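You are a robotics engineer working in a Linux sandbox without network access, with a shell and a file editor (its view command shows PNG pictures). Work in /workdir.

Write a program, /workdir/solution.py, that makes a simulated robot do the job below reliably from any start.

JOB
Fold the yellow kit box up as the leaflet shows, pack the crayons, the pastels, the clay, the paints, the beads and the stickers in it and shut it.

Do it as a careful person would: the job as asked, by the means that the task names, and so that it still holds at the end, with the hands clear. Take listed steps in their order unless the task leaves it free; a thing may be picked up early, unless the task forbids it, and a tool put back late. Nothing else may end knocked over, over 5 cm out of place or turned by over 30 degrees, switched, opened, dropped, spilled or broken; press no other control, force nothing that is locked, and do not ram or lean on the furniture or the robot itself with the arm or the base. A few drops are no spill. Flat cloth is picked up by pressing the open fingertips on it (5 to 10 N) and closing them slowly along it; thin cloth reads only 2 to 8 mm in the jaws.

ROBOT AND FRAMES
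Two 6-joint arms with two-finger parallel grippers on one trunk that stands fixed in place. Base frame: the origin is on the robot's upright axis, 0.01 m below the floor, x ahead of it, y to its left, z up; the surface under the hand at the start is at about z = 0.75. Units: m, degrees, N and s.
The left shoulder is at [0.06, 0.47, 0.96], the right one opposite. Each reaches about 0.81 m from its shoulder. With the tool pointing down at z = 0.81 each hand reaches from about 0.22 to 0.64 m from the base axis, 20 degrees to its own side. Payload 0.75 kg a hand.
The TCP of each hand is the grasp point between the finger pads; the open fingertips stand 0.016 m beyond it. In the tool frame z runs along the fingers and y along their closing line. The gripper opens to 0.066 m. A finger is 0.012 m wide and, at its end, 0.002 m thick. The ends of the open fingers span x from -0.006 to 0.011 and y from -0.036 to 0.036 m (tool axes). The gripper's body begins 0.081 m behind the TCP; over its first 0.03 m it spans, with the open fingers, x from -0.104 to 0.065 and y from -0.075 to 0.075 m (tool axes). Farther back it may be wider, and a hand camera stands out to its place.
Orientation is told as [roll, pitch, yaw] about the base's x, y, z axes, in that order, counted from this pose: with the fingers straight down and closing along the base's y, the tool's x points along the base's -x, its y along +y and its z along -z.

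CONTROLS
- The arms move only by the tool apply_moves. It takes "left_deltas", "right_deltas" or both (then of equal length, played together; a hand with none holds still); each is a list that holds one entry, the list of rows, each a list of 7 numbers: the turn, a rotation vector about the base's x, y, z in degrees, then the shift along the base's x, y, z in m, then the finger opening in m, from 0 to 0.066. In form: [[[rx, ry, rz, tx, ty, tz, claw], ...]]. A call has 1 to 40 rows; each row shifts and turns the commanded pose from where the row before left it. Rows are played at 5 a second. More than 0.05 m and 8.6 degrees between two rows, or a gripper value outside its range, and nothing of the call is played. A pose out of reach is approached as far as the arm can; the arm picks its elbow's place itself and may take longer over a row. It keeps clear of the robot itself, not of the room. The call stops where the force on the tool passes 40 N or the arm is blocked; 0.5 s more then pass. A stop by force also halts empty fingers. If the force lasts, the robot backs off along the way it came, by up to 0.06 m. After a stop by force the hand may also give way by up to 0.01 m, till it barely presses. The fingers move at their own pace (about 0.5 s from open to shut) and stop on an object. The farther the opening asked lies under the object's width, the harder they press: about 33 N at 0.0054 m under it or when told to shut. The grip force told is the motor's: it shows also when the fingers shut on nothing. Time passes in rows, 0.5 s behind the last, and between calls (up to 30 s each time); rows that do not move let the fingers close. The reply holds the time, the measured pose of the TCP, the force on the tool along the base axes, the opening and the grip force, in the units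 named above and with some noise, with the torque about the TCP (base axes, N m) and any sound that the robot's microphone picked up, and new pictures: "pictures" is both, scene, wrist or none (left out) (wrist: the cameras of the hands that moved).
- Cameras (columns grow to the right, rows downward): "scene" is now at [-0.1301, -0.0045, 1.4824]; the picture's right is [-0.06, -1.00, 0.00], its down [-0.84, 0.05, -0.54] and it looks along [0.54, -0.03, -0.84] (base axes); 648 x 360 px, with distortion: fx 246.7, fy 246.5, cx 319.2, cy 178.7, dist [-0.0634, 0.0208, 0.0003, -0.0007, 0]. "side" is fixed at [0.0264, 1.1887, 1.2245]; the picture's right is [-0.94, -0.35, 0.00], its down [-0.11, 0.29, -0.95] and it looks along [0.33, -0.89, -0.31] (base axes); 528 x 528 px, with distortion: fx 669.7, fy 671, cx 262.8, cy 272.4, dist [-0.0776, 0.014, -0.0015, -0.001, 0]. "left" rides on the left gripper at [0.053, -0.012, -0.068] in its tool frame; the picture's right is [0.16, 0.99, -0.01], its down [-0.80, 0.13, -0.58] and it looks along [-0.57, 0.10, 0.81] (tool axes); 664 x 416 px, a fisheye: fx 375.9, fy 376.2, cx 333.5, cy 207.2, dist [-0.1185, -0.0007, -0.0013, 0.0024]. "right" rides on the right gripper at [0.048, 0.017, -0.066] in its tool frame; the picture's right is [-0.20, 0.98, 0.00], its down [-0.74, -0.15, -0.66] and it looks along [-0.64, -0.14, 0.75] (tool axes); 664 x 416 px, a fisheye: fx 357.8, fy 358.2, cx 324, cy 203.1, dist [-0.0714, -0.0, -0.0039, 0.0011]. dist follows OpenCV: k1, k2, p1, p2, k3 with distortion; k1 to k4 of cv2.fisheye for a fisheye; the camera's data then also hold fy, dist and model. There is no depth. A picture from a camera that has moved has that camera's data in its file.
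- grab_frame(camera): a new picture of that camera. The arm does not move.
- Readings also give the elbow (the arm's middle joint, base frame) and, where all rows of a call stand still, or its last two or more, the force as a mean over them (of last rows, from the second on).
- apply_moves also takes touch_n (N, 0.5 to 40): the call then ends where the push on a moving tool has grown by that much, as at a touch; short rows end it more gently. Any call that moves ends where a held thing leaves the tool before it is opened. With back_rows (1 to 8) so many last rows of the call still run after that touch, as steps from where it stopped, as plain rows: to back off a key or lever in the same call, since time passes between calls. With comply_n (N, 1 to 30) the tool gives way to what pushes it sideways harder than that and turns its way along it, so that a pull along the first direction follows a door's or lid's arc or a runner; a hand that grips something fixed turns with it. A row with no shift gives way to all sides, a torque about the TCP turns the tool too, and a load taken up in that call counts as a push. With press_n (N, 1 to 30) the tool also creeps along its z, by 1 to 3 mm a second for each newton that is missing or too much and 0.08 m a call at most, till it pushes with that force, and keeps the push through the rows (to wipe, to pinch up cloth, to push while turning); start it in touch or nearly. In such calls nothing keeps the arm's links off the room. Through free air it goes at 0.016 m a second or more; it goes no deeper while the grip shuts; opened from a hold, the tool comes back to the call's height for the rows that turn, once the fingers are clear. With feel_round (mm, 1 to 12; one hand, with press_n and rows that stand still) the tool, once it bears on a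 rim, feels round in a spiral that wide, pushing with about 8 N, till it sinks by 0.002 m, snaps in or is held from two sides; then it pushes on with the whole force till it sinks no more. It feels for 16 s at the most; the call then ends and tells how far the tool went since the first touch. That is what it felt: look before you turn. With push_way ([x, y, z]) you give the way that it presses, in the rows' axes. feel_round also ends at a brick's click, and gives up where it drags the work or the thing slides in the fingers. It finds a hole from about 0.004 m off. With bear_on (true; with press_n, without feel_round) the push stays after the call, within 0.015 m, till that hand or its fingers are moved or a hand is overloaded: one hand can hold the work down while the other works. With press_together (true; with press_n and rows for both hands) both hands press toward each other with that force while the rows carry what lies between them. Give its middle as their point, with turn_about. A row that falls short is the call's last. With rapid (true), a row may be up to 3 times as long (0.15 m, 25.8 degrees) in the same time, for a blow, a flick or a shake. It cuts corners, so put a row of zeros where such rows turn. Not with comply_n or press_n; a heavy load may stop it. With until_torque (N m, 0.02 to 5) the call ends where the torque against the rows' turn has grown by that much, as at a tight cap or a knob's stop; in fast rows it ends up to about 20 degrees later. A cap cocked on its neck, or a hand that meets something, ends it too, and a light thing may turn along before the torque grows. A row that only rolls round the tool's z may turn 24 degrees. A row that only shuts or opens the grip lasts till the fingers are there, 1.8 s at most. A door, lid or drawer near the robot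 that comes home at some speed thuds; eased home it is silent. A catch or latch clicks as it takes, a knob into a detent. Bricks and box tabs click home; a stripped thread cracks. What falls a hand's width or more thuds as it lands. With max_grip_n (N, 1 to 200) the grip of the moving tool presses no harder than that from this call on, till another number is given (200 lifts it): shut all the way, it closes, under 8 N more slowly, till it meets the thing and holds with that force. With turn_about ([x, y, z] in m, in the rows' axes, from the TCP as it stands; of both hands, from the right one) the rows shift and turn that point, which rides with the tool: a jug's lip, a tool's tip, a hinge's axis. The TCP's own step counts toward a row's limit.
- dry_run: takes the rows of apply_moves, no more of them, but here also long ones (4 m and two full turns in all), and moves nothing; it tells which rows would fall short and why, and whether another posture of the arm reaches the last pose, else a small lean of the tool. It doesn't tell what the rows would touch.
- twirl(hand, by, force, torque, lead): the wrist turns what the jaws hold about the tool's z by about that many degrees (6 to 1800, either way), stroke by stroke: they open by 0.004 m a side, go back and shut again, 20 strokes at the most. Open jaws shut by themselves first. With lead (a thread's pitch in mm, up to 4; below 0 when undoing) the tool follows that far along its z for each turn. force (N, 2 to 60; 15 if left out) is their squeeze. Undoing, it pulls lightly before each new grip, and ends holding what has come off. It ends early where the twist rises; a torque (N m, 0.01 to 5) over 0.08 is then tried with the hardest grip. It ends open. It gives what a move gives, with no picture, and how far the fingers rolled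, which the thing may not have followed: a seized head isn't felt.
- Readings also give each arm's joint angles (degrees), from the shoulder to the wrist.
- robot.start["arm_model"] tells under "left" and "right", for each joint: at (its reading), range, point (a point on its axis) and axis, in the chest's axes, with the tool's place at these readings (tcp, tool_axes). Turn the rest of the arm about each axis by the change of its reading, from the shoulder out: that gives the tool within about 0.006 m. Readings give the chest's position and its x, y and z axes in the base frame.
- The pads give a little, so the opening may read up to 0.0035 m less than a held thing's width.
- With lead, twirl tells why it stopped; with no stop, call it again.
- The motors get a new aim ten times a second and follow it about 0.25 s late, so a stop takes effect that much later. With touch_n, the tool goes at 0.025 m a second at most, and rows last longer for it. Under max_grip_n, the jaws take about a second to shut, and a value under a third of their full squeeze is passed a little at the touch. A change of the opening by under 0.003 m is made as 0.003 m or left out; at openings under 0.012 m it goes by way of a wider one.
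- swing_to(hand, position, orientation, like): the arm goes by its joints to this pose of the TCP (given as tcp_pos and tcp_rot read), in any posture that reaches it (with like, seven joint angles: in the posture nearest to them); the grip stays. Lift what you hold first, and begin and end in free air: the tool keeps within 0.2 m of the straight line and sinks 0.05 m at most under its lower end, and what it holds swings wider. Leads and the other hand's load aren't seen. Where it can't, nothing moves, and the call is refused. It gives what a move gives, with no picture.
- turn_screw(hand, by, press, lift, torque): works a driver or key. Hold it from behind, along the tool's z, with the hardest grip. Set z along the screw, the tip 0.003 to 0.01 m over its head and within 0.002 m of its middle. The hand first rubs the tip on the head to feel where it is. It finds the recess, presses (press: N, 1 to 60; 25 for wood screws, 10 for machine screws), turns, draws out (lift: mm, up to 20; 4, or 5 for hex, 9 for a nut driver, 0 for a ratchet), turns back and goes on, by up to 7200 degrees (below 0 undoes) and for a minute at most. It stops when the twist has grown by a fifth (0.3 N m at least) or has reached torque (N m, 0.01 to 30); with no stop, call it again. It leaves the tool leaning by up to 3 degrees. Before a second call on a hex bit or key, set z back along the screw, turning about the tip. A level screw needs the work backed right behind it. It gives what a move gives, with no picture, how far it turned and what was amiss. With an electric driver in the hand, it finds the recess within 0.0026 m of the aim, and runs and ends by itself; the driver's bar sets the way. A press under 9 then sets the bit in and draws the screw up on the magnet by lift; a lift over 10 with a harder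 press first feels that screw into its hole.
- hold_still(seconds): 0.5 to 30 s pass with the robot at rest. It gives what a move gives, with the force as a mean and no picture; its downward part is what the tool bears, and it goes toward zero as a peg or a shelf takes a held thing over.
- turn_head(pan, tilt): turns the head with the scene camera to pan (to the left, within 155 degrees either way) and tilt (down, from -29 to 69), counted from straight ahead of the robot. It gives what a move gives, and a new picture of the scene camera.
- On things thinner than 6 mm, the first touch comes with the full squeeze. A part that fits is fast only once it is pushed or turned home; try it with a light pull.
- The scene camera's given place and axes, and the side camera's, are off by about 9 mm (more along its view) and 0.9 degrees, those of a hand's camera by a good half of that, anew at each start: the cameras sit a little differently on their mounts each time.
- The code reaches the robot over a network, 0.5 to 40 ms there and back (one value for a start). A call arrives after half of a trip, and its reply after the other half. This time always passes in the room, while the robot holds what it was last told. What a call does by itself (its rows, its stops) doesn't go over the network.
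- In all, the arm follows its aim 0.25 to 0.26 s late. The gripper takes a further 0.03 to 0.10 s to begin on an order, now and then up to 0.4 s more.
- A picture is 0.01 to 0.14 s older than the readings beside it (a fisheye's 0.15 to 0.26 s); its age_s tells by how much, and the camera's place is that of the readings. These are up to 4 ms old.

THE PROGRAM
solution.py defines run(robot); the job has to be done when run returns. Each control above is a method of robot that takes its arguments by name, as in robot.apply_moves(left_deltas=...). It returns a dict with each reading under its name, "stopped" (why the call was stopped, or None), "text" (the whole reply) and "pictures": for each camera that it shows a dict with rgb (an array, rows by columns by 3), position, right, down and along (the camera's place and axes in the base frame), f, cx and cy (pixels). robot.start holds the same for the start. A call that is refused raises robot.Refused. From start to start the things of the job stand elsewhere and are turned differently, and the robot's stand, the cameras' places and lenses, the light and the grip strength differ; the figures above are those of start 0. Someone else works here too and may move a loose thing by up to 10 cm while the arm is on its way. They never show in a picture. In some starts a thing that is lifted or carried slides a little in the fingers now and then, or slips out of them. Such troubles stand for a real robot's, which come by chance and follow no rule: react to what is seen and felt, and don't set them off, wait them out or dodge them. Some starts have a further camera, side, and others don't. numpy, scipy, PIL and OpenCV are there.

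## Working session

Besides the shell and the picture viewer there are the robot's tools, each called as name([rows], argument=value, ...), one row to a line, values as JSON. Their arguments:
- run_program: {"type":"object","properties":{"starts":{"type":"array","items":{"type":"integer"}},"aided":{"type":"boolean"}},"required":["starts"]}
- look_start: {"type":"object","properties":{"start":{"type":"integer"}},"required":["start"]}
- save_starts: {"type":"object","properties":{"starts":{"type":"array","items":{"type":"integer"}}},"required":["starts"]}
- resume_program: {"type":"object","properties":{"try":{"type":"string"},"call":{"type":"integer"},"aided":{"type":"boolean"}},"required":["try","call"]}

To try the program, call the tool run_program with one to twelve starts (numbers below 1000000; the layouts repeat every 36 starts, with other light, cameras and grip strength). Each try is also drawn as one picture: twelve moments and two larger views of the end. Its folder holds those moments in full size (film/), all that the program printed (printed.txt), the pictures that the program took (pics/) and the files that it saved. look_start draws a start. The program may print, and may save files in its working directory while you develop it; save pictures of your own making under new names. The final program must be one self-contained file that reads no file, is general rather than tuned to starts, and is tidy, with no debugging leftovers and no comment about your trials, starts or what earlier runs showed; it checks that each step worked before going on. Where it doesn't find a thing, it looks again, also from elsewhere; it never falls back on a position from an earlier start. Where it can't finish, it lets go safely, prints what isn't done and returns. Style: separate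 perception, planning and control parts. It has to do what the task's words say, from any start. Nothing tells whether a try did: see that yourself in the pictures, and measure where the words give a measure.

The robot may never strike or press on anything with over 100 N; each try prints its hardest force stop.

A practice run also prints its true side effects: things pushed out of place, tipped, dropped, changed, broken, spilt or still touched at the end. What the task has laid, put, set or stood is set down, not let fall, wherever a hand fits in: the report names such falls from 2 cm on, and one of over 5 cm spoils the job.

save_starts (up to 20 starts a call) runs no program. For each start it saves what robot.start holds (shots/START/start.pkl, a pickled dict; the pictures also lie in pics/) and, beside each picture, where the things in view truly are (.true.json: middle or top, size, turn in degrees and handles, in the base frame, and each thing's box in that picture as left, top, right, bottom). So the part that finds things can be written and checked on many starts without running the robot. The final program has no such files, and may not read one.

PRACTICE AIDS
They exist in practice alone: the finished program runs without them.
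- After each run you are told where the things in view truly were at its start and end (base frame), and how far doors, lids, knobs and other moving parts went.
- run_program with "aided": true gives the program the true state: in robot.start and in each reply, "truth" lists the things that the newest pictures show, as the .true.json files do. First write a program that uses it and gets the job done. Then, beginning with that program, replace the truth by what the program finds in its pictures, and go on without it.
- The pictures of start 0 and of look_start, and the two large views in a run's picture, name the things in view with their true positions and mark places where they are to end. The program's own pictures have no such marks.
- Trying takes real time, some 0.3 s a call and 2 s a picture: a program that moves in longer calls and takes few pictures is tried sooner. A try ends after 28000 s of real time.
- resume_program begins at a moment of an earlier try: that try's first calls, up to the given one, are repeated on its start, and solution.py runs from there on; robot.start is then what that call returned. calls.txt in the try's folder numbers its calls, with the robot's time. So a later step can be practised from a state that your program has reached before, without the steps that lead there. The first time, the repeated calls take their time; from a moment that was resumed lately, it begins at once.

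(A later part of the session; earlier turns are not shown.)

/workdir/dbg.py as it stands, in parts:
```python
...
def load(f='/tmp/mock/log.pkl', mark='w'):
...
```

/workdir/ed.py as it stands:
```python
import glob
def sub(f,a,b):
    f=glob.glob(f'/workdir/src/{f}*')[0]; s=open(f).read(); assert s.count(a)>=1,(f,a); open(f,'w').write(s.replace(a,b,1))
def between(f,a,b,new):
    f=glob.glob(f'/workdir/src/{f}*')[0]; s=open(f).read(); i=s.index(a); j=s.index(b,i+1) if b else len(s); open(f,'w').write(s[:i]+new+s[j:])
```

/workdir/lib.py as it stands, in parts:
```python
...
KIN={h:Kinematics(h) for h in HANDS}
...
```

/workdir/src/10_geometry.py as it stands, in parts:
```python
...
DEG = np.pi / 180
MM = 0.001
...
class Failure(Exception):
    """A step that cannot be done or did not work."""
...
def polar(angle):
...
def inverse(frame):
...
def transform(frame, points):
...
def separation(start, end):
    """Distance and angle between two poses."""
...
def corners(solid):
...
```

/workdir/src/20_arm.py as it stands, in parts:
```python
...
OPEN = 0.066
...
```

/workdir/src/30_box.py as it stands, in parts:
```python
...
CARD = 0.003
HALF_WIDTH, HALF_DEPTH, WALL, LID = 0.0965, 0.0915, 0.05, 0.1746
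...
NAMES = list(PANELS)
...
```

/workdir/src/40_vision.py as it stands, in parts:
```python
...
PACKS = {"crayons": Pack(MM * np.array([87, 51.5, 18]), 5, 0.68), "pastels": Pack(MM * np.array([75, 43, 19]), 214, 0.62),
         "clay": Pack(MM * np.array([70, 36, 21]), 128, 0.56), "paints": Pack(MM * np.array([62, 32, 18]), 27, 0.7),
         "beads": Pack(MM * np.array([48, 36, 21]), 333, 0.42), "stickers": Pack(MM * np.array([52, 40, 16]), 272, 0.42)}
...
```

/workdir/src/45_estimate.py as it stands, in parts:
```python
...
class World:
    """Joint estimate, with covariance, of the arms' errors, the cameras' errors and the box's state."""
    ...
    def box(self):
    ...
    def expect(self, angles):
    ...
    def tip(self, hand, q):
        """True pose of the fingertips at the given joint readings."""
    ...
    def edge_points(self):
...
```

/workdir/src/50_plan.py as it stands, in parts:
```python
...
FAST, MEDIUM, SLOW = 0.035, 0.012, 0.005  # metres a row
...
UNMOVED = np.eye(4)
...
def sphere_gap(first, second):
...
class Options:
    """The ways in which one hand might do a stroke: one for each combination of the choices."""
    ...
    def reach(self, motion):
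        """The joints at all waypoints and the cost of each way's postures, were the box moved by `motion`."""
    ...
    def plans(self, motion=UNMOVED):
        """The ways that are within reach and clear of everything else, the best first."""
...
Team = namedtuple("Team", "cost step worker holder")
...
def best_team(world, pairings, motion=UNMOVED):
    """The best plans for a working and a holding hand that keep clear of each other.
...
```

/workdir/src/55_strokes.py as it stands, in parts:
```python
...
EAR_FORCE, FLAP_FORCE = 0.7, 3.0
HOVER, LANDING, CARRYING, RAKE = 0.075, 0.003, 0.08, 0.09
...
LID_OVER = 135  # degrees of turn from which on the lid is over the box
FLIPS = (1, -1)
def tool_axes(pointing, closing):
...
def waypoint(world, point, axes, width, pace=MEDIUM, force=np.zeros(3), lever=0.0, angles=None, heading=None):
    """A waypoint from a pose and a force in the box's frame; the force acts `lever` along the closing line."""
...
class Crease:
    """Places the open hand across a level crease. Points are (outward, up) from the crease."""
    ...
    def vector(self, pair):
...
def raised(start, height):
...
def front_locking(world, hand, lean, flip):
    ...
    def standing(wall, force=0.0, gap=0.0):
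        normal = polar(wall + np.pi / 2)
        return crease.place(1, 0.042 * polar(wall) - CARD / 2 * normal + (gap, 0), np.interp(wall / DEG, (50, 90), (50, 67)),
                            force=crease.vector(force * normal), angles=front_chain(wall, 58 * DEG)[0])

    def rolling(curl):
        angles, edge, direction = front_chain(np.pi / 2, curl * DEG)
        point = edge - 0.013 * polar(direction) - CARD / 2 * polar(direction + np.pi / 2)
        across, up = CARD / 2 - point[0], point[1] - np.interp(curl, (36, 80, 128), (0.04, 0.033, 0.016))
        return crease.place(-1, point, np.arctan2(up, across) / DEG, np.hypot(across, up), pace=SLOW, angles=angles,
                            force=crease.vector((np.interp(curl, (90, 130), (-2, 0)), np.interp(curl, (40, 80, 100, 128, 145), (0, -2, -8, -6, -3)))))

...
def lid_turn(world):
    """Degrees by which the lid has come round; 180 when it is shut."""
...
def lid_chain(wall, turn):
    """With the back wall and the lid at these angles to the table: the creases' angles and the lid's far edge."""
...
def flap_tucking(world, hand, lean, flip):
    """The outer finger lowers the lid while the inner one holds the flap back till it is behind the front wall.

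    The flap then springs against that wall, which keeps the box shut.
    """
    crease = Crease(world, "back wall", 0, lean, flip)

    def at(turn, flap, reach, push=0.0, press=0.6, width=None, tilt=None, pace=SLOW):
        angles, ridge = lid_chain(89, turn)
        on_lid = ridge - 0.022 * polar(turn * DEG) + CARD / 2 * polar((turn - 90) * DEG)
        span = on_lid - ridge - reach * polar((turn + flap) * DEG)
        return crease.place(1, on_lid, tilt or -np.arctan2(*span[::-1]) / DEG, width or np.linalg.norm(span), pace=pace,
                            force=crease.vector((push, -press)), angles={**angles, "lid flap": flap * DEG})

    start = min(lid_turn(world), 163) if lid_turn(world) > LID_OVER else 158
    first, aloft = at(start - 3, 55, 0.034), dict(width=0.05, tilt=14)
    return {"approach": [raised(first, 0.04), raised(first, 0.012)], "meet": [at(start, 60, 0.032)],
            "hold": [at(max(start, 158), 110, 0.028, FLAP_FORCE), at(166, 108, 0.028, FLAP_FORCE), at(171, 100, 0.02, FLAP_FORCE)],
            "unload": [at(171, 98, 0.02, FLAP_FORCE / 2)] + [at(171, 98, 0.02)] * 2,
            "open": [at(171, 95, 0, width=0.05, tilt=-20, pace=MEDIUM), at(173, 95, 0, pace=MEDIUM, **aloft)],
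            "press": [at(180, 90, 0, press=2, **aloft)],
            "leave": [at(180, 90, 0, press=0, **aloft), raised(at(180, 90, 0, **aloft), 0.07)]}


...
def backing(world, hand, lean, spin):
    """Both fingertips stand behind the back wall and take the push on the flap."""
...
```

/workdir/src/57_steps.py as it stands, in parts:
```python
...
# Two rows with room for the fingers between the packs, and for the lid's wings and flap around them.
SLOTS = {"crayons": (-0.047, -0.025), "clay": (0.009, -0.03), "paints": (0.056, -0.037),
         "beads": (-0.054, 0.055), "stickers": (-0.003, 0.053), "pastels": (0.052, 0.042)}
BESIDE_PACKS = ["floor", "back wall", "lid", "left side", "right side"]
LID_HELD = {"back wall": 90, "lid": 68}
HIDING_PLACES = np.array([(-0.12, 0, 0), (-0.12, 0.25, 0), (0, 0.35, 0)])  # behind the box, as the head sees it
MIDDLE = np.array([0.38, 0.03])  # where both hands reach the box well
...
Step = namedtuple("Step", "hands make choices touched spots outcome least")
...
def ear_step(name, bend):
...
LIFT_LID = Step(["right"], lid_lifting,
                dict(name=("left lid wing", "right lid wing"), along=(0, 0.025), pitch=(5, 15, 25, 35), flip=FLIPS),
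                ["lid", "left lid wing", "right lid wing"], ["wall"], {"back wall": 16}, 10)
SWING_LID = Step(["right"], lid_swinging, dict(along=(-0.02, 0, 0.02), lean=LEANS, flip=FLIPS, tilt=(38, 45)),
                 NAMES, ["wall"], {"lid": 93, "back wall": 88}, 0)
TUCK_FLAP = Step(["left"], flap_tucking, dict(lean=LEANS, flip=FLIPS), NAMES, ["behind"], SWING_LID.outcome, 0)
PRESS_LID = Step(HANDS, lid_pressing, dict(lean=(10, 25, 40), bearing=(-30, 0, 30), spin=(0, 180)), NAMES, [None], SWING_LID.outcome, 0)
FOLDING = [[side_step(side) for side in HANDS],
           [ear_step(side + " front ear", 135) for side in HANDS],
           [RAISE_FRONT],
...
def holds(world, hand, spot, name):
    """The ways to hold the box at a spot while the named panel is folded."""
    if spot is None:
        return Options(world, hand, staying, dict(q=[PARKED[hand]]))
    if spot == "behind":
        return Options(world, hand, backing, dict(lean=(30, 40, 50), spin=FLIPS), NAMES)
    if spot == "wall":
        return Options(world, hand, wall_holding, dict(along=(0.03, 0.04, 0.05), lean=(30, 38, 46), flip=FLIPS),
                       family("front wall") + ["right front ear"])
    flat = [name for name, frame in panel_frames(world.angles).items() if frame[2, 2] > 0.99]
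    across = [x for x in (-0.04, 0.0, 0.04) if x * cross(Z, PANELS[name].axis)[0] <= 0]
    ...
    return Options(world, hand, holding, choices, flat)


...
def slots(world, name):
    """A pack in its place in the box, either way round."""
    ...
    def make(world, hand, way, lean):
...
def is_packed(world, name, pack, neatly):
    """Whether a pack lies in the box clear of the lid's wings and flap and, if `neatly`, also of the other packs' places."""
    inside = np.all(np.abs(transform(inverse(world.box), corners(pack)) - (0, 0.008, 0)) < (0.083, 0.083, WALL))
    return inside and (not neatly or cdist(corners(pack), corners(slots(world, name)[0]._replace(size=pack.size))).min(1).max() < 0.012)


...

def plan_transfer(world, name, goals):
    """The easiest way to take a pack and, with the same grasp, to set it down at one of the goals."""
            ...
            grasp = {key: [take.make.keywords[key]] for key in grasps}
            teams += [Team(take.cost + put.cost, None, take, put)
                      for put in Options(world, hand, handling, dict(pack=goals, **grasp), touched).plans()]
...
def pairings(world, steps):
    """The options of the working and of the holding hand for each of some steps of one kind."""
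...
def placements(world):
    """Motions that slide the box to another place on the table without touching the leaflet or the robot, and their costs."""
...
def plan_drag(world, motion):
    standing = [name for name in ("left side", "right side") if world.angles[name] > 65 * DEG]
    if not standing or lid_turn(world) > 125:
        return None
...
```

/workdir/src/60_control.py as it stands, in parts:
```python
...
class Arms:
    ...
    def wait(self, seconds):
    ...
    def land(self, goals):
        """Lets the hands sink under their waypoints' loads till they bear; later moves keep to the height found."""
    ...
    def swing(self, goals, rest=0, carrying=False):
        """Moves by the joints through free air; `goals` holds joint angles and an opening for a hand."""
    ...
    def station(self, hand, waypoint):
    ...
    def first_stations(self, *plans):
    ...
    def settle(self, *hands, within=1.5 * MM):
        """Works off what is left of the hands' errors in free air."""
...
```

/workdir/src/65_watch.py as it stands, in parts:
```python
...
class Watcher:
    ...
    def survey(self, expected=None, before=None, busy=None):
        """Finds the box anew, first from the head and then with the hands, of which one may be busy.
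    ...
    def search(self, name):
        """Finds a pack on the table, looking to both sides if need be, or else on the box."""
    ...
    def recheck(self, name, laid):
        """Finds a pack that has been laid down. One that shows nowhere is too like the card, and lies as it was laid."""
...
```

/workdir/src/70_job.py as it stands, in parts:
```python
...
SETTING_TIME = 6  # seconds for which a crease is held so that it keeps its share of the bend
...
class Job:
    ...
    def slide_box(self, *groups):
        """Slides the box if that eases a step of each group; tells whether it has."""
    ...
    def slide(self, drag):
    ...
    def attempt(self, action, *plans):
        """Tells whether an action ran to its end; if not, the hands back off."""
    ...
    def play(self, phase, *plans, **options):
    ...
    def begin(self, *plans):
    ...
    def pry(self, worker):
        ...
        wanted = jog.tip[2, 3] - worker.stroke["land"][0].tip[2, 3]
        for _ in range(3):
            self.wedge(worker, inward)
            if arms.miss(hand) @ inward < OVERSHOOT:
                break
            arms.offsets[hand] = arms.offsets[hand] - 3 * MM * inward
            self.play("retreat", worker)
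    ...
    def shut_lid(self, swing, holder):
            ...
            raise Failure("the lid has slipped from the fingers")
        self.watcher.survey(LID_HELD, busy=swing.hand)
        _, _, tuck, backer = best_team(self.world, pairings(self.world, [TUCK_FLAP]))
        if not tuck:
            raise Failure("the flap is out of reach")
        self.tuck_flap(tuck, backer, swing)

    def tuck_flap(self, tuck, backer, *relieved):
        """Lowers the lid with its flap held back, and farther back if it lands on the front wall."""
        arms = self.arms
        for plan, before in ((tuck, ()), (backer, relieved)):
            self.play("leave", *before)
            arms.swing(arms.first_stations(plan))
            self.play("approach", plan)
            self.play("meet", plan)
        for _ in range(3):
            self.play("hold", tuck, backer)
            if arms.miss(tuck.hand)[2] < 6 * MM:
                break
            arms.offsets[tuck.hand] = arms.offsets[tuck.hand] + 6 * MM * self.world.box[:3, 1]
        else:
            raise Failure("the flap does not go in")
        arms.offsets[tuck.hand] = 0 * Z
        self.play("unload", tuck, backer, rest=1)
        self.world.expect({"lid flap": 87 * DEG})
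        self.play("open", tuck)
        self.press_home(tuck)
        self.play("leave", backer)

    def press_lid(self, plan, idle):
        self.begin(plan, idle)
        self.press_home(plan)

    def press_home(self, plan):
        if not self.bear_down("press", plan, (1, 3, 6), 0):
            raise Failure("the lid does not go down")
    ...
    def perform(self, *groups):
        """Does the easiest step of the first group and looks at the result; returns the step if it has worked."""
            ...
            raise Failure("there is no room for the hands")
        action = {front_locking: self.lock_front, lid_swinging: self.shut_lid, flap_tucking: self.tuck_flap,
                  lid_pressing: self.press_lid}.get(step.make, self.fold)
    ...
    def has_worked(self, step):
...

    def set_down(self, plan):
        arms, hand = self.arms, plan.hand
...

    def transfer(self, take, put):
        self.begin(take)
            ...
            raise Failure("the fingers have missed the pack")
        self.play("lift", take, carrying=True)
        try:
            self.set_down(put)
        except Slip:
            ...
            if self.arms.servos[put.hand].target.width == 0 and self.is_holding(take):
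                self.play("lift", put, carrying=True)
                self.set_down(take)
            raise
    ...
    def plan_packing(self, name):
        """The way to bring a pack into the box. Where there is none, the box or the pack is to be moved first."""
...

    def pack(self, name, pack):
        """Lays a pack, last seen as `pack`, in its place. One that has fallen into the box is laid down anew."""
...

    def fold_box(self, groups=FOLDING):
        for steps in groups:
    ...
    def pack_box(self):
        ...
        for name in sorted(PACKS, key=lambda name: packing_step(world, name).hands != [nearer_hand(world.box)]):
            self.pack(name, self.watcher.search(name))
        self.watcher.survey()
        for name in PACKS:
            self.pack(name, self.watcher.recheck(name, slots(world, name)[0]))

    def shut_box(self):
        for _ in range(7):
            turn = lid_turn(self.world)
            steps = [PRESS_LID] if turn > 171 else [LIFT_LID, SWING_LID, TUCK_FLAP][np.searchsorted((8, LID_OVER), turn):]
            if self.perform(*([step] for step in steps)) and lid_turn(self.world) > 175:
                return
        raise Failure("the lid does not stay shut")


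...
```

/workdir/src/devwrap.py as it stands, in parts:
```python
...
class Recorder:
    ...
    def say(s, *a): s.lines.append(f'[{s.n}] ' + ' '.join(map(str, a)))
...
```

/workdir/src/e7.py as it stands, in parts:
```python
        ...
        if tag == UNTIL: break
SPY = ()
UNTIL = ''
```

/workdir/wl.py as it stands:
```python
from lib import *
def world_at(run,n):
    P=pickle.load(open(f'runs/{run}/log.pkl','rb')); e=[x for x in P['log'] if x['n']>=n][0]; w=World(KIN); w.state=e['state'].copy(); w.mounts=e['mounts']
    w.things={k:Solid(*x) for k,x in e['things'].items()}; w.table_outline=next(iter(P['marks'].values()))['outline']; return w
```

```bash
cd /workdir && grep -n "LID_OVER\|plan_room\|backing" src/[0-9]*.py mock.py; cat build.py; cat mock.py | head -70
```

```text
src/55_strokes.py:10:LID_OVER = 135  # degrees of turn from which on the lid is over the box
src/55_strokes.py:395:    start = min(lid_turn(world), 163) if lid_turn(world) > LID_OVER else 158
src/55_strokes.py:413:def backing(world, hand, lean, spin):
src/57_steps.py:77:        return Options(world, hand, backing, dict(lean=(30, 40, 50), spin=FLIPS), NAMES)
src/57_steps.py:242:def plan_room(world, points):
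src/70_job.py:284:            self.slide(plan_room(world, corners(world.things[name])))
src/70_job.py:302:                self.slide(plan_room(world, transform(world.box, HIDING_PLACES)))
src/70_job.py:327:            steps = [PRESS_LID] if turn > 171 else [LIFT_LID, SWING_LID, TUCK_FLAP][np.searchsorted((8, LID_OVER), turn):]
import sys,glob,pickle,base64
# build.py exp.py [calN | run mark]
def mark_at(f,name):
    P=pickle.load(open(f,'rb'))
    if name in P['marks']: return dict(P['marks'][name],name=name)
    n=int(name); k,M=[(k,m) for k,m in P['marks'].items() if m['n']<=n][-1]; L={e['n']:e for e in P['log']}
    e=[L[j] for j in sorted(L) if j<=n and 'time_s' in L[j]][-1]; S=L[n]['servo'] if L[n] is not e else {h:dict(v,q=L[n+1]['servo'][h]['q'],w=L[n+1]['servo'][h]['w']) for h,v in e['servo'].items()}
    return dict(M,name=k,n=n,world=(L[n+1]['state'],*M['world'][1:]),things=L[n+1].get('things',M['things']),servo={h:dict(v,width=v['w']) for h,v in S.items()})
src=''.join(open(f).read() for f in sorted(glob.glob('src/[0-9]*.py')))
if len(sys.argv)>1:
    M={}
    if len(sys.argv)==3: M=dict(world=pickle.load(open(sys.argv[2]+'.pkl','rb')))
    if len(sys.argv)==4:
        f=glob.glob(f'runs/{sys.argv[2]}*/log.pkl')[0]; M=mark_at(f,sys.argv[3]); print('resume',f.split('/')[1],'call',M['n'])
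    i=sys.argv[2][3:] if len(sys.argv)==3 else f.split('/')[1].split('start')[1] if len(sys.argv)==4 else ''
    if M.get('offset') is None and glob.glob(f'off{i}.pkl'): M['offset']=pickle.load(open(f'off{i}.pkl','rb'))
    if len(sys.argv)==4 and not M.get('casts'): M['casts']=pickle.load(open('casts.pkl','rb')).get(int(i),{})
    src+='\n\nSAVED=%r\n'%base64.b64encode(pickle.dumps(M)).decode()+open('src/devwrap.py').read()+open('src/'+sys.argv[1]).read()
compile(src,'s','exec'); open('solution.py','w').write(src.rstrip()+'\n')
# python3 mock.py [start] : dry-runs solution.py on an ideal robot (no contacts), prints say.txt tail
import os; os.environ['OMP_NUM_THREADS']='1'
import sys,pickle,json,numpy as np
from dev import shot,truth
G={'MOCK':1}; exec(compile(open('solution.py').read(),'solution.py','exec'),G); globals().update({k:v for k,v in G.items() if not k.startswith('__')})
i=int(sys.argv[1]) if len(sys.argv)>1 else 0
class Mock:
    class Refused(Exception): pass
    def __init__(s,i):
        s.start=shot(i); s.start['truth']=list(truth(i).values()); s.k={h:Kinematics(h) for h in HANDS}; s.t=0; s.pics=0; s.calls=0
        s.q={h:s.k[h].read_joints(s.start) for h in HANDS}; s.cmd={h:Servo(s.k[h],s.start).command for h in HANDS}; s.w={h:OPEN for h in HANDS}
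        M=pickle.loads(G['base64'].b64decode(G['SAVED'])) if 'SAVED' in G else {}
        for h,d in M.get('servo',{}).items(): s.q[h]=d['q']; s.cmd[h]=d['command']; s.w[h]=d['width']
    def reply(s):
        r=dict(s.start,pictures={},stopped=None,text='time',time_s=s.t); s.calls+=1
        for h in HANDS:
            T=s.k[h].forward(s.q[h]); m=s.k[h].mirror
            r[h+'_tcp_pos']=T[:3,3]; r[h+'_tcp_rot']=Rotation.from_matrix(T[:3,:3]@TOOL_DOWN).as_euler('xyz',degrees=True)
            r[h+'_joint angles']=np.insert(s.q[h]*[m,1,1,m,1,m]/DEG,2,0); r[h+'_width']=s.w[h]; r[h+'_mean force']=np.zeros(3)
        return r
    def apply_moves(s,**kw):
        for h in HANDS:
            if h+'_deltas' not in kw: continue
            rows=np.array(kw[h+'_deltas'][0]); assert len(rows)<=40
            for d in rows:
                assert 0<=d[6]<=.066
                s.cmd[h]=pose(s.cmd[h][:3,3]+d[3:6],rotation(d[:3]*DEG)@s.cmd[h][:3,:3]); s.w[h]=d[6]
                qc=s.k[h].solve(s.cmd[h],s.q[h]); q=qc
                for _ in range(4): q=qc+SAG_PER_LOAD*s.k[h].gravity_load(q)
                s.q[h]=q
        s.t+=len(rows)*.2+.5
        return s.reply()
    def hold_still(s,seconds): s.t+=seconds; return s.reply()
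    def turn_head(s,**kw): return dict(s.reply(),pictures={'scene':s.start['pictures']['scene']})
    def grab_frame(s,camera): s.pics+=1; return dict(stopped=None,text='taken',truth=s.start['truth'],pictures={camera:s.start['pictures'][camera]})
G['World'].refine=lambda s,views,*a,**k:[999]*len(views); G['align_to_blank']=lambda v,e:e
G['locate_box']=lambda *a,**k:[999]
G['Arms'].land=lambda s,goals:goals and s.move({h:[g] for h,g in goals.items()},rest=6)
G['find_pack_near']=lambda v,w,n,near=None:near; G['Job'].is_holding=lambda s,p:True
G['find_packs']=lambda v,w,names:{n:Solid(level_pose(*t['centre'][:2],w.table+PACKS[n].size[2]/2,(t.get('turn',t.get('yaw'))+90*(t['size'][1]>t['size'][0]))*DEG),PACKS[n].size) for n,t in truth(i).items() if n in names}
MOVED={}; _f=G['find_packs']; G['find_packs']=lambda v,w,names:{n:MOVED.get(n,p) for n,p in _f(v,w,names).items()}
_r=G['Job'].rake
def rake(s,p):
    _r(s,p); k=p.make.keywords; n=[n for n,t in s.world.things.items() if t is k['pack']][0]; MOVED[n]=k['pack']._replace(pose=pose((*RAKE*polar(k['heading']*DEG),0))@k['pack'].pose)
G['Job'].rake=rake
_n=G['Arms'].note
def note(s,r): s.clicks+=1; return _n(s,r)
G['Arms'].note=note; G['OVERSHOOT']=1
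m=Mock(i); os.makedirs(f'/tmp/mock{i}',exist_ok=True); os.chdir(f'/tmp/mock{i}'); G['run'](m)
t=open('say.txt').read(); print('ERROR '+t[-400:] if 'Traceback' in t or 'Error' in t or 'Failure' in t else 'ok','time %.0f calls %d pics %d'%(m.t,m.calls,m.pics))
```

```bash
cd /workdir && python3 - <<'EOF'
from ed import *
# packing
sub('57','''SLOTS = {"crayons": (-0.047, -0.025), "clay": (0.009, -0.03), "paints": (0.056, -0.037),
         "beads": (-0.054, 0.055), "stickers": (-0.003, 0.053), "pastels": (0.052, 0.042)}''',
'''SLOTS = {"crayons": (-0.047, -0.026), "clay": (0.009, -0.031), "paints": (0.056, -0.038),
         "beads": (-0.054, 0.053), "stickers": (-0.003, 0.052), "pastels": (0.052, 0.04)}
PACKING_ROOM = np.array([(-0.082, -0.078, -WALL), (0.082, 0.087, WALL)])''')
sub('57','''    inside = np.all(np.abs(transform(inverse(world.box), corners(pack)) - (0, 0.008, 0)) < (0.083, 0.083, WALL))
''','''    points = transform(inverse(world.box), corners(pack))
    inside = np.all((PACKING_ROOM[0] < points) & (points < PACKING_ROOM[1]))
''')
sub('57','''            teams += [Team(take.cost + put.cost, None, take, put)''','''            teams += [Team(take.cost + put.cost - is_short(take, put), None, take, put)''')
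sub('57','''def plan_transfer(world, name, goals):''','''def is_short(take, put):
    """Whether a pack is moved so little that it need not be lifted over anything."""
    distance, angle = separation(take.stroke["set"][0].tip, put.stroke["set"][0].tip)
    return float(distance < 0.022 and angle < 20 * DEG)


def plan_transfer(world, name, goals):''')
between('57','def plan_room(world, points):',None,'''def plan_slide(world, merit):
    """The drag that does most for `merit`, a length that depends on the box's motion, or None."""
    places = sorted(((cost - 40 * merit(motion), motion) for cost, motion in placements(world)
                     if merit(motion) > merit(UNMOVED) + 0.01), key=lambda entry: entry[0])
    return next(filter(None, (plan_drag(world, motion) for _, motion in places[:40])), None)


def plan_room(world, points):
    """The drag that takes the box away from some points, or None."""
    rim = world.edge_points()[::3]
    return plan_slide(world, lambda motion: min(cdist(transform(motion, rim), points).min(), RAKE + 0.03))


def plan_return(world):
    """The drag that brings the box back toward the middle if it is far from there, or None."""
    return plan_slide(world, lambda motion: -max(np.linalg.norm((motion @ world.box)[:2, 3] - MIDDLE), 0.08))


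''')
sub('57','ear_step(side + " front ear", 135)','ear_step(side + " front ear", 140)')
between('70','    def set_down(self, plan):','    def transfer(','''    def carry(self, start, end):
        self.play("lift", start, carrying=True)
        self.arms.swing({end.hand: self.arms.station(end.hand, end.stroke["lift"][-1])}, carrying=True)
        self.play("lower", end, rest=1, carrying=True)
        self.arms.settle(end.hand)

    def set_down(self, plan):
        self.play("sink", plan, rest=1, carrying=True)
        self.arms.land({plan.hand: plan.stroke["set"][0]})
        self.play("release", plan, max_grip_n=200, rest=3)
        self.play("leave", plan)

''')
sub('70','''        self.play("lift", take, carrying=True)
        try:
            self.set_down(put)''','''        try:
            if not is_short(take, put):
                self.carry(take, put)
            self.set_down(put)''')
sub('70','''                self.play("lift", put, carrying=True)
                self.set_down(take)''','''                self.carry(put, take)
                self.set_down(take)''')
between('70','    def pack(self, name, pack):','    def fold_box(','''    def pack(self, name, pack, neatly):
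        """Lays a pack, last seen as `pack`, in its place; tells whether it had to. One that has fallen into the box is laid down anew."""
        world, watcher, laid = self.world, self.watcher, True
        for tries in range(9):
            if pack and laid and is_packed(world, name, pack, neatly and tries < 4):
                watcher.packed.add(name)
                world.things.pop(name, None)
                return tries > 0
            watcher.packed.discard(name)
            take = None
            if pack:
                world.things[name] = pack
                _, _, take, put = self.plan_packing(name)
            else:
                world.things.pop(name, None)
                self.slide(plan_return(world) or plan_room(world, transform(world.box, HIDING_PLACES)))
            laid = not take or self.attempt(self.transfer, take, put)
            pack = watcher.recheck(name, put.make.keywords["pack"]) if take and laid else watcher.search(name)
        raise Failure(f"the {name} cannot be brought into the box")

''')
sub('70','''            self.pack(name, self.watcher.search(name))
        self.watcher.survey()
        for name in PACKS:
            self.pack(name, self.watcher.recheck(name, slots(world, name)[0]))
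''','''            self.pack(name, self.watcher.search(name), neatly=True)
        for _ in range(3):
            self.watcher.survey()
            if not any([self.pack(name, self.watcher.recheck(name, slots(world, name)[0]), neatly=False) for name in PACKS]):
                break
''')
sub('70','''        for _ in range(3):
            if not self.slide_box(*groups):
                break
        _, step, worker, holder = best_team(self.world, pairings(self.world, groups[0]))
''','''        for _ in range(4):
            slid = self.slide_box(*groups)
            _, step, worker, holder = best_team(self.world, pairings(self.world, groups[0]))
            if not slid and (step or not self.slide(plan_return(self.world))):
                break
''')
# lock
sub('55','0.042 * polar(wall) - CARD / 2 * normal','np.interp(wall / DEG, (35, 70), (0.042, 0.037)) * polar(wall) - CARD / 2 * normal')
sub('55','point = edge - 0.013 * polar(direction) -','point = edge - np.interp(curl, (66, 96), (0.013, 0.008)) * polar(direction) -')
sub('55','(36, 80, 128), (0.04, 0.033, 0.016)','(36, 80, 128), (0.037, 0.032, 0.016)')
EOF
sed -n '/def standing/,/def astride/p' src/55_strokes.py
```

```text
    def standing(wall, force=0.0, gap=0.0):
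        normal = polar(wall + np.pi / 2)
        return crease.place(1, np.interp(wall / DEG, (35, 70), (0.042, 0.037)) * polar(wall) - CARD / 2 * normal + (gap, 0), np.interp(wall / DEG, (50, 90), (50, 67)),
                            force=crease.vector(force * normal), angles=front_chain(wall, 58 * DEG)[0])

    def rolling(curl):
        angles, edge, direction = front_chain(np.pi / 2, curl * DEG)
        point = edge - np.interp(curl, (66, 96), (0.013, 0.008)) * polar(direction) - CARD / 2 * polar(direction + np.pi / 2)
        across, up = CARD / 2 - point[0], point[1] - np.interp(curl, (36, 80, 128), (0.037, 0.032, 0.016))
        return crease.place(-1, point, np.arctan2(up, across) / DEG, np.hypot(across, up), pace=SLOW, angles=angles,
                            force=crease.vector((np.interp(curl, (90, 130), (-2, 0)), np.interp(curl, (40, 80, 100, 128, 145), (0, -2, -8, -6, -3)))))

    def astride(outward, up, width, down=0, tilt=0, pace=MEDIUM):
```

```bash
cd /workdir && sed -n 1,95p src/50_plan.py
```

```text
# ======================================================================================
# Planning: reach and clearance
#
# A stroke is a dict of phases, each a list of waypoints. It begins and ends in free air.
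# ======================================================================================
FAST, MEDIUM, SLOW = 0.035, 0.012, 0.005  # metres a row
Waypoint = namedtuple("Waypoint", "tip width pace load angles heading", defaults=(MEDIUM, NO_LOAD, None, None))
Plan = namedtuple("Plan", "cost hand stroke spheres make")
PARKED = {"left": DEG * np.array([-15, 5, 80, 0, 85, 0]), "right": DEG * np.array([15, 5, 80, 0, 85, 0])}
PARKING = {hand: (q, OPEN) for hand, q in PARKED.items()}
LEAST_CLEARANCE, GOOD_CLEARANCE = 1 * MM, 18 * MM
UNMOVED = np.eye(4)


def shortfall(value, good, worst):
    """0 where a value is good, rising to 1 where it is at its worst."""
    return np.maximum((good - value) / (good - worst), 0) ** 2


def cheapest(plans):
    return min(plans, key=lambda plan: plan.cost, default=None)


def posture_cost(q):
    margins = np.minimum(q - JOINT_RANGE[0], JOINT_RANGE[1] - q) / DEG
    elbow, wrist = q[..., 2] / DEG, q[..., 4] / DEG
    cost = shortfall(margins, 25, 4).sum(-1) + 2 * shortfall(elbow, 60, 24) + shortfall(elbow, 112, 140) + shortfall(wrist, 25, 5)
    return np.where((margins.min(-1) < 4) | (elbow < 24) | (wrist < 5), np.inf, cost)


def sphere_gap(first, second):
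    return np.min(cdist(first[:, :3], second[:, :3]) - first[:, 3:] - second[:, 3])


def solid_gaps(spheres, frames, halves):
    """Gaps [moment, solid, sphere]; the solids are given by their inverse poses and half sizes."""
    local = spheres[:, None, :, :3] @ frames[..., :3, :3].swapaxes(-1, -2) + frames[..., None, :3, 3]
    return np.linalg.norm(np.maximum(np.abs(local) - halves[:, None], 0), axis=-1) - spheres[:, None, :, 3]


class Room:
    """Tells how far the arms are from everything else."""

    def __init__(self, world):
        self.world, self.known_frames = world, {}
        solids = world.solids({})
        self.names, self.halves = list(solids), np.array([solid.size / 2 for solid in solids.values()])

    def frames(self, angles):
        key = tuple((name, round(angle, 2)) for name, angle in angles.items())
        if key not in self.known_frames:
            self.known_frames[key] = np.linalg.inv([solid.pose for solid in self.world.solids(angles).values()])
        return self.known_frames[key]

    def spheres(self, hand, tips, joints, widths):
        """For each moment, spheres around the fingers, the hand and the forearm: x, y, z, radius."""
        tcps, spheres = tips @ inverse(TIP), hand_spheres(widths, self.world.mounts[hand])
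        spheres[..., :3] = spheres[..., :3] @ tcps[:, :3, :3].swapaxes(1, 2) + tcps[:, None, :3, 3]
        forearm = np.full((len(tips), 6, 4), 0.038)
        forearm[..., :3] = np.linspace(tcps[:, :3, 3] - WRIST_TO_TCP * tcps[:, :3, 2],
                                       self.world.kinematics[hand].elbows(joints), 7, axis=1)[:, 1:]
        return np.concatenate([spheres, forearm], 1)

    def clearances(self, spheres, touched=(), angles=({},), motion=UNMOVED):
        """For each moment, the least distance to the table and the things on it; the fingers may touch those named."""
        frames = np.array([self.frames(each or {}) for each in angles])
        frames[:, :len(PANELS)] = frames[:, :len(PANELS)] @ inverse(motion)
        gaps = solid_gaps(spheres, frames, self.halves)
        gaps[:, [name in touched for name in self.names], :FINGER_SPHERES] = np.inf
        heights = spheres[..., 2] - spheres[..., 3] - self.world.table
        return np.minimum(gaps.min((1, 2)), heights[:, FINGER_SPHERES if touched else 0:].min(1))

    def lifted(self, hand, q, height, slant=0.3):
        """Joints at which the hand has risen and drawn back a little toward its shoulder."""
        tip = self.world.tip(hand, q)
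        back = unit((self.world.kinematics[hand].shoulder - tip[:3, 3]) * [1, 1, 0])
        higher = self.world.joints_for(hand, pose(height * (Z + slant * back)) @ tip, q)
        return q if posture_cost(higher) == np.inf else higher

    def route(self, starts, goals):
        """Stations (joints and opening for both hands) of a clear way through free air."""
        ways = {}
        for hand in HANDS:
            (first, opening), (last, width) = starts[hand], goals.get(hand, starts[hand])
            ways[hand] = [[first, first, last, last], [first, last, last, last], [first, first, first, last]]
            for height in (0.04, 0.1):
                up, over = self.lifted(hand, first, height), self.lifted(hand, last, height)
                ways[hand] += [[first, up, over, last]]
            ways[hand] += [[first, up, PARKED[hand], last], [first, PARKED[hand], over, last]]
            ways[hand] = [self.trace(hand, list(zip(way, (opening, opening, width, width))))
                          for way in ways[hand][:None if hand in goals else 1]]
        options = []
        for left, right in itertools.product(*ways.values()):
            gaps = np.array([sphere_gap(a, b) for a, b in zip(left.spheres, right.spheres)])
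            options.append((left.cost + right.cost + 30 * max(min(gaps[0], gaps[-1], 0.03) - gaps.min(), 0), left, right))
```

```bash
cd /workdir && python3 - <<'EOF'
from ed import *
sub('55','LID_OVER = 135  # degrees of turn from which on the lid is over the box','LID_UP, LID_OVER = 80, 125  # degrees of turn from which on the lid stands, and is over the box')
sub('57','lid_turn(world) > 125','lid_turn(world) > LID_OVER')
between('55','def backing(world, hand, lean, spin):',None,'''def backing(world, hand, name, lean, spin):
    """Both fingertips stand outside the back or the front wall and take the push from the box's other end."""
    crease = Crease(world, name, 0, 0, 1)
    axes = tool_axes(-crease.vector(polar((90 - lean) * DEG)), spin * X)
    first, lid = (world.angles["back wall"] / DEG, world.angles["lid"] / DEG) if lid_turn(world) > LID_UP else (89, 69)

    def at(gap, push=0.0, wall=89):
        point = 0.035 * polar(min(wall if name == "back wall" else 89, 89) * DEG) + (0.005 + gap, 0)
        return waypoint(world, crease.origin + crease.vector(point), axes, OPEN, SLOW, -push * crease.outward,
                        angles=lid_chain(wall, wall + lid)[0])

    return {"approach": [raised(at(0.025, wall=first), 0.04), at(0.022, wall=first)], "meet": [at(0, wall=first)],
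            "stand": [at(0, FLAP_FORCE, wall) for wall in np.linspace(first, 89, 4)], "ease": [at(0, FLAP_FORCE / 2)],
            "hold": [at(0, FLAP_FORCE)] * 3, "unload": [at(0, FLAP_FORCE / 3), at(0), at(0.002)],
            "leave": [at(0.02), raised(at(0.04), 0.05)]}


''')
sub('57','''    if spot == "behind":
        return Options(world, hand, backing, dict(lean=(30, 40, 50), spin=FLIPS), NAMES)''','''    if spot in ("back wall", "front wall"):
        return Options(world, hand, backing, dict(name=[spot], lean=(30, 40, 50), spin=FLIPS), NAMES)''')
sub('57','NAMES, ["behind"], SWING_LID.outcome, 0)','''NAMES, ["back wall"], SWING_LID.outcome, 0)
STAND_BACK = Step(["right"], backing, dict(name=["back wall"], lean=(42, 52), spin=FLIPS), NAMES, ["front wall"], SWING_LID.outcome, 0)''')
between('70','        self.watcher.survey(LID_HELD, busy=swing.hand)','        for _ in range(3):\n            self.play("hold", tuck','''        self.watcher.survey(LID_HELD, busy=swing.hand)
        tuck, backer = self.take_lid()
        self.play("leave", swing)
        self.meet(backer)
        self.tuck_flap(tuck, backer)

    def shut_again(self, backer, stopper):
        """Where the lid has sprung back, the right hand stands the back wall up against the left one."""
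        self.begin(backer, stopper)
        self.play("meet", backer, stopper)
        self.play("stand", backer, stopper)
        self.arms.wait(SETTING_TIME)
        self.play("ease", backer, stopper)
        self.play("leave", stopper)
        self.watcher.survey({"back wall": 86}, busy=backer.hand)
        self.tuck_flap(self.take_lid()[0], backer._replace(stroke=backer.make()))

    def meet(self, plan):
        self.arms.swing(self.arms.first_stations(plan))
        self.play("approach", plan)
        self.play("meet", plan)

    def take_lid(self):
        """Lays the left hand on the lid; returns its plan and that of the hand which is to back the box."""
        _, _, tuck, backer = best_team(self.world, pairings(self.world, [TUCK_FLAP]))
        if not tuck:
            raise Failure("the flap is out of reach")
        self.meet(tuck)
        return tuck, backer

    def tuck_flap(self, tuck, backer):
        """Lowers the lid with its flap held back, and farther back if it lands on the front wall."""
        arms = self.arms
''')
sub('70','flap_tucking: self.tuck_flap,','backing: self.shut_again,')
between('70','            turn = lid_turn(self.world)\n','            if self.perform(*([step]','''            turn = lid_turn(self.world)
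            if turn > LID_UP:
                steps = [PRESS_LID] if turn > 171 else [STAND_BACK, TUCK_FLAP]
            else:
                steps = [LIFT_LID] * (not self.has_worked(LIFT_LID)) + [SWING_LID, TUCK_FLAP]
''')
EOF
grep -h -A1 "plan lid_lift" runs/07[02]_*/say.txt | head -0; for f in runs/069_* runs/070_* runs/072_*; do awk '/plan lid_lift/{f=1} f&&/seen err/{print $7,$8; f=0}' $f/say.txt; done | cut -d' ' -f1 | tr '\n' ' '
cat > a_.py <<'EOF'
from lib import *
np.set_printoptions(precision=0)
for d in sorted(glob.glob('runs/07[02]_*')):
    P=pickle.load(open(d+'/log.pkl','rb')); L=P['log']; w=World(KIN)
    for l in open(d+'/say.txt'):
        if 'plan lid_lift' in l:
            n=int(re.findall(r'\d+',l)[0]); e=next(x for x in L[n:] if x['call']=='hold_still'); x=L[e['n']+1]; w.state=e['state']
            T=inverse(w.box)@w.tip('right',x['servo']['right']['q']); G=inverse(w.box)@w.tip('right',e['servo']['right']['target'][0])
            print(d[5:],(T[:3,3]-G[:3,3])/MM,end='; ')
EOF
python3 a_.py
```

```text
bw=16/nan bw=14/nan bw=13/13 bw=13/5 bw=14/nan bw=13/nan bw=13/nan bw=13/nan bw=14/14 bw=14/15 iw=100/93 bw=14/nan bw=15/nan bw=17/17 bw=14/16 bw=13/nan bw=15/nan bw=12/13 bw=12/nan bw=15/nan bw=11/13 bw=10/nan bw=14/14 bw=14/14 bw=15/15 bw=12/12 bw=17/nan 070_start32 [-3.  5. -0.]; 070_start41 [ 1.  6. -1.]; 070_start63 [-1.  4.  0.]; 070_start65 [-1.  4.  1.]; 070_start66 [ 2.  6. -5.]; 070_start72 [-2.  3. -4.]; 070_start76 [ 0. -2.  0.]; 070_start91 [-0.  2. -2.]; 070_start93 [1. 3. 1.]; 070_start98 [ 1.  3. -2.]; 072_start100 [ 1.  4. -2.]; 072_start103 [-4.  5.  0.]; 072_start106 [-4.  2. -1.]; 072_start109 [-1.  3. -3.]; 072_start112 [ 2.  4. -2.]; 072_start115 [-1.  8. -5.]; 072_start50 [-2.  5. -0.]; 072_start63 [-2.  4. -1.]; 072_start65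 [-0.  3.  0.]; 072_start66 [0. 5. 2.]; 072_start93 [-4. -4.  2.]; 
```

```bash
cd /workdir && python3 - <<'EOF'
from ed import *
sub('70','self.watcher.survey({"back wall": 86}, busy','self.watcher.survey({"back wall": 86, "lid flap": 52}, busy')
EOF
sed "s/^SPY = ()/SPY = ('stand', 'ease', 'hold')/" src/e7.py > src/e20.py; python3 build.py e20.py 072_start65 712 && python3 mock.py 65 && cut -c1-170 /tmp/mock65/say.txt | head -12
```

```text
resume 072_start65 call 712Traceback (most recent call last):
  File "/workdir/mock.py", line 49, in <module>
    m=Mock(i); os.makedirs(f'/tmp/mock{i}',exist_ok=True); os.chdir(f'/tmp/mock{i}'); G['run'](m)
  File "/workdir/mock.py", line 10, in __init__
    s.start=shot(i); s.start['truth']=list(truth(i).values()); s.k={h:Kinematics(h) for h in HANDS}; s.t=0; s.pics=0; s.calls=0
            ~~~~^^^
  File "/workdir/dev.py", line 36, in shot
    def shot(i): return pickle.load(open(f'/workdir/shots/{i}/start.pkl','rb'))
                                    ~~~~^^^^^^^^^^^^^^^^^^^^^^^^^^^^^^^^^^^^^^
FileNotFoundError: [Errno 2] No such file or directory: '/workdir/shots/65/start.pkl'
```

```bash
cd /workdir && python3 mock.py 29 && cut -c1-170 /tmp/mock29/say.txt | head -12
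```

```text
ok time 90 calls 32 pics 12
[719] agreeing [999]
[719] seen
[719] plan backing r 0.91 ['back wall', 42, -1] l 0.39 ['front wall', 30, -1]
[721] hop! -2.7
[727] stand r at [ 5.7 88.4 35.1] miss [ 5.7 -8.7 -1.4] push [1.6 1.7 2. ] F [-1 -1  0] w 66
[728] stand TRUE 
[730] ease r at [ 4.6 94.6 32.6] miss [ 4.6 -2.5 -3.9] push [-0.5 -0.4  2.3] F [-1 -1  0] w 66
[731] ease TRUE 
[735] agreeing [999]
[735] seen bw=86 lf=52
[735] FAILED the flap is out of reach
[742] agreeing [999]
```

```bash
cd /workdir && cat > a_.py <<'EOF'
from wl import *
w=world_at('072_start65',713)
for l in (42,48,54,60,70):
    w.expect({'back wall':87*DEG,'lid':l*DEG,'lid flap':52*DEG})
    (s,a,b),=pairings(w,[TUCK_FLAP]); d=a.drafts[8].stroke; B=inverse(w.box)
    print(l,a.reach(UNMOVED)[1].min().round(1),[round(p.cost,1) for p in a.plans()[:2]],[round(p.cost,1) for p in b.plans()[:2]],best_team(w,[(s,a,b)]).cost,(B@d['approach'][-1].tip)[:3,2:].T.round(2).tolist(),d['approach'][-1].width, min(sphere_gap(p.spheres,q.spheres) for p in a.plans()[:1] for q in b.plans()[:1]))
EOF
python3 a_.py
```

```text
Traceback (most recent call last):
  File "/workdir/a_.py", line 6, in <module>
    print(l,a.reach(UNMOVED)[1].min().round(1),[round(p.cost,1) for p in a.plans()[:2]],[round(p.cost,1) for p in b.plans()[:2]],best_team(w,[(s,a,b)]).cost,(B@d['approach'][-1].tip)[:3,2:].T.round(2).tolist(),d['approach'][-1].width, min(sphere_gap(p.spheres,q.spheres) for p in a.plans()[:1] for q in b.plans()[:1]))
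                                                                                                                                                                                                                                           ~~~^^^^^^^^^^^^^^^^^^^^^^^^^^^^^^^^^^^^^^^^^^^^^^^^^^^^^^^^^^^^^^^^^^^^^^^^^^^^^^^
ValueError: min() iterable argument is empty
```

```bash
cd /workdir && sed -i 's/, min(sphere_gap.*$/)/' a_.py && python3 a_.py
```

```text
42 inf [] [np.float64(0.5), np.float64(0.5)] inf [[-0.0, -0.32, -0.95], [0.0, -0.02, 0.2]] 0.05083181933886138
48 inf [] [np.float64(0.5), np.float64(0.5)] inf [[-0.0, -0.22, -0.98], [0.0, -0.03, 0.18]] 0.0508318193388614
54 inf [] [np.float64(0.5), np.float64(0.5)] inf [[-0.0, -0.12, -0.99], [0.0, -0.05, 0.17]] 0.05083181933886138
60 1.1 [np.float64(1.2)] [np.float64(0.5), np.float64(0.5)] 1.6864334938592882 [[-0.0, -0.01, -1.0], [0.0, -0.06, 0.15]] 0.05083181933886138
70 1.1 [np.float64(1.2)] [np.float64(0.5), np.float64(0.5)] 1.6785652958464126 [[0.0, 0.16, -0.99], [0.0, -0.07, 0.13]] 0.05083181933886139
```

```bash
cd /workdir && python3 - <<'EOF'
from ed import *
sub('55','tilt or -np.arctan2(*span[::-1]) / DEG,','tilt or min(-np.arctan2(*span[::-1]) / DEG, -6),')
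sub('55','"meet": [at(start, 60, 0.032)],','\n            "meet": [at(turn, 60, 0.032) for turn in steps(start, max(start, 155), 8)],')
sub('55','raised(first, 0.012)], \n','raised(first, 0.012)],\n')
EOF
python3 a_.py | cut -c1-60; python3 build.py e20.py 072_start65 712 && python3 mock.py 29 && cut -c1-100 /tmp/mock29/say.txt | tail -n +10 | head -12
```

```text
42 1.8 [np.float64(1.9)] [np.float64(0.5), np.float64(0.5)] 
48 1.1 [np.float64(1.2)] [np.float64(0.5), np.float64(0.5)] 
54 1.1 [np.float64(1.2)] [np.float64(0.5), np.float64(0.5)] 
60 1.1 [np.float64(1.2)] [np.float64(0.5), np.float64(0.5)] 
70 1.1 [np.float64(1.2)] [np.float64(0.5), np.float64(0.5)] 
resume 072_start65 call 712
ok time 86 calls 28 pics 11
[735] seen bw=86 lf=52
[739] hold l at [ 15.6 -56.9  63.2] miss [15.6 12.  -7.1] push [ 5.4 -7.4  5.6] F [-1  0  0] w 28
[740] hold TRUE 
[743] pressed -15.1
[751] agreeing [999]
[751] seen l=93 bw=88
[751] == mark l t 86.2
```

resume_program(try="072_start65", call=712, aided=true)

```text
start 65: the program ran to its end; ended at 2060 s after 214 calls; force stops 2, the hardest at 88 N; side effects: none; picture: runs/073_start65/film.png
truly, at the start (base frame, m): yellow kit box middle [0.418, -0.062, 0.741], turned -171.0 degrees; crayons middle [0.288, -0.513, 0.748], turned -105.0 degrees; yellow kit box inside top [0.419, -0.064, 0.742], turned -171.0 degrees; pastels middle [0.279, -0.377, 0.749], turned -12.0 degrees; clay middle [0.44, -0.566, 0.751], turned 178.0 degrees; paints middle [0.493, 0.171, 0.748], turned -168.0 degrees; beads middle [0.592, 0.223, 0.75], turned 22.0 degrees; stickers middle [0.342, 0.329, 0.747], turned 62.0 degrees; yellow kit box wall top middle [0.395, 0.081, 0.741], turned to -0.0 degrees (shut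 90.0, open 0.0); yellow kit box front wall middle [0.4, 0.053, 0.741], turned to -0.0 degrees (shut 90.0, open 0.0); yellow kit box inner wall middle [0.391, 0.108, 0.741], turned to 0.0 degrees (shut 90.0, open 0.0); yellow kit box right front ear middle [0.28, 0.034, 0.741], turned to -0.0 degrees (shut 90.0, open 0.0); yellow kit box lid middle [0.454, -0.288, 0.741], turned to 0.0 degrees (shut 90.0, open 0.0); yellow kit box right lid wing middle [0.345, -0.309, 0.741], turned to 0.0 degrees (shut 90.0, open 0.0); yellow kit box back wall middle [0.437, -0.178, 0.741], turned to -0.0 degrees (shut 90.0, open 0.0); yellow kit box right back ear middle [0.317, -0.196, 0.741], turned to 0.0 degrees (shut 90.0, open 0.0)
truly, at the end (base frame, m): yellow kit box middle [0.447, -0.048, 0.741], turned 168.0 degrees; crayons middle [0.499, -0.043, 0.751], turned 75.0 degrees; yellow kit box inside top [0.446, -0.049, 0.742], turned 168.0 degrees; pastels middle [0.385, -0.084, 0.752], turned 82.0 degrees; clay middle [0.451, -0.034, 0.754], turned 75.0 degrees; paints middle [0.399, -0.005, 0.751], turned 77.0 degrees; beads middle [0.49, -0.121, 0.753], turned -101.0 degrees; stickers middle [0.438, -0.112, 0.75], turned 78.0 degrees; yellow kit box lid flap middle [0.432, -0.119, 0.966], turned to 3.9 degrees (shut 90.0, open 0.0); yellow kit box lid middle [0.426, -0.147, 0.863], turned to 54.1 degrees (shut 90.0, open 0.0); yellow kit box right lid wing middle [0.34, -0.109, 0.861], turned to 91.7 degrees (shut 90.0, open 0.0); yellow kit box wall top middle [0.465, 0.039, 0.791], turned to 82.6 degrees (shut 90.0, open 0.0); yellow kit box left lid wing middle [0.516, -0.146, 0.862], turned to 100.0 degrees (shut 90.0, open 0.0); yellow kit box inner wall middle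 [0.464, 0.035, 0.767], turned to 96.5 degrees (shut 90.0, open 0.0); yellow kit box right front ear middle [0.4, 0.053, 0.765], turned to 89.6 degrees (shut 90.0, open 0.0); yellow kit box front wall middle [0.466, 0.042, 0.766], turned to 89.5 degrees (shut 90.0, open 0.0)
truly, parts that move: yellow kit box wall top turns from 90 (shut) to 0 (open) degrees: -0 at the start, -0 to 97 on the way, 82.6 at the end; yellow kit box front wall turns from 90 (shut) to 0 (open) degrees: -0 at the start, -0 to 91.4 on the way, 89.5 at the end; yellow kit box inner wall turns from 90 (shut) to 0 (open) degrees: 0 at the start, 0 to 109.4 on the way, 96.5 at the end; yellow kit box right front ear turns from 90 (shut) to 0 (open) degrees: -0 at the start, -18.8 to 134.9 on the way, 89.6 at the end; yellow kit box lid turns from 90 (shut) to 0 (open) degrees: 0 at the start, -1.8 to 85.6 on the way, 54.1 at the end; yellow kit box right lid wing turns from 90 (shut) to 0 (open) degrees: 0 at the start, 0 to 167.7 on the way, 91.7 at the end; yellow kit box back wall turns from 90 (shut) to 0 (open) degrees: -0 at the start, -0.3 to 90.5 on the way, 50.5 at the end; yellow kit box right back ear turns from 90 (shut) to 0 (open) degrees: 0 at the start, -18.8 to 154 on the way, 88.9 at the end
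```

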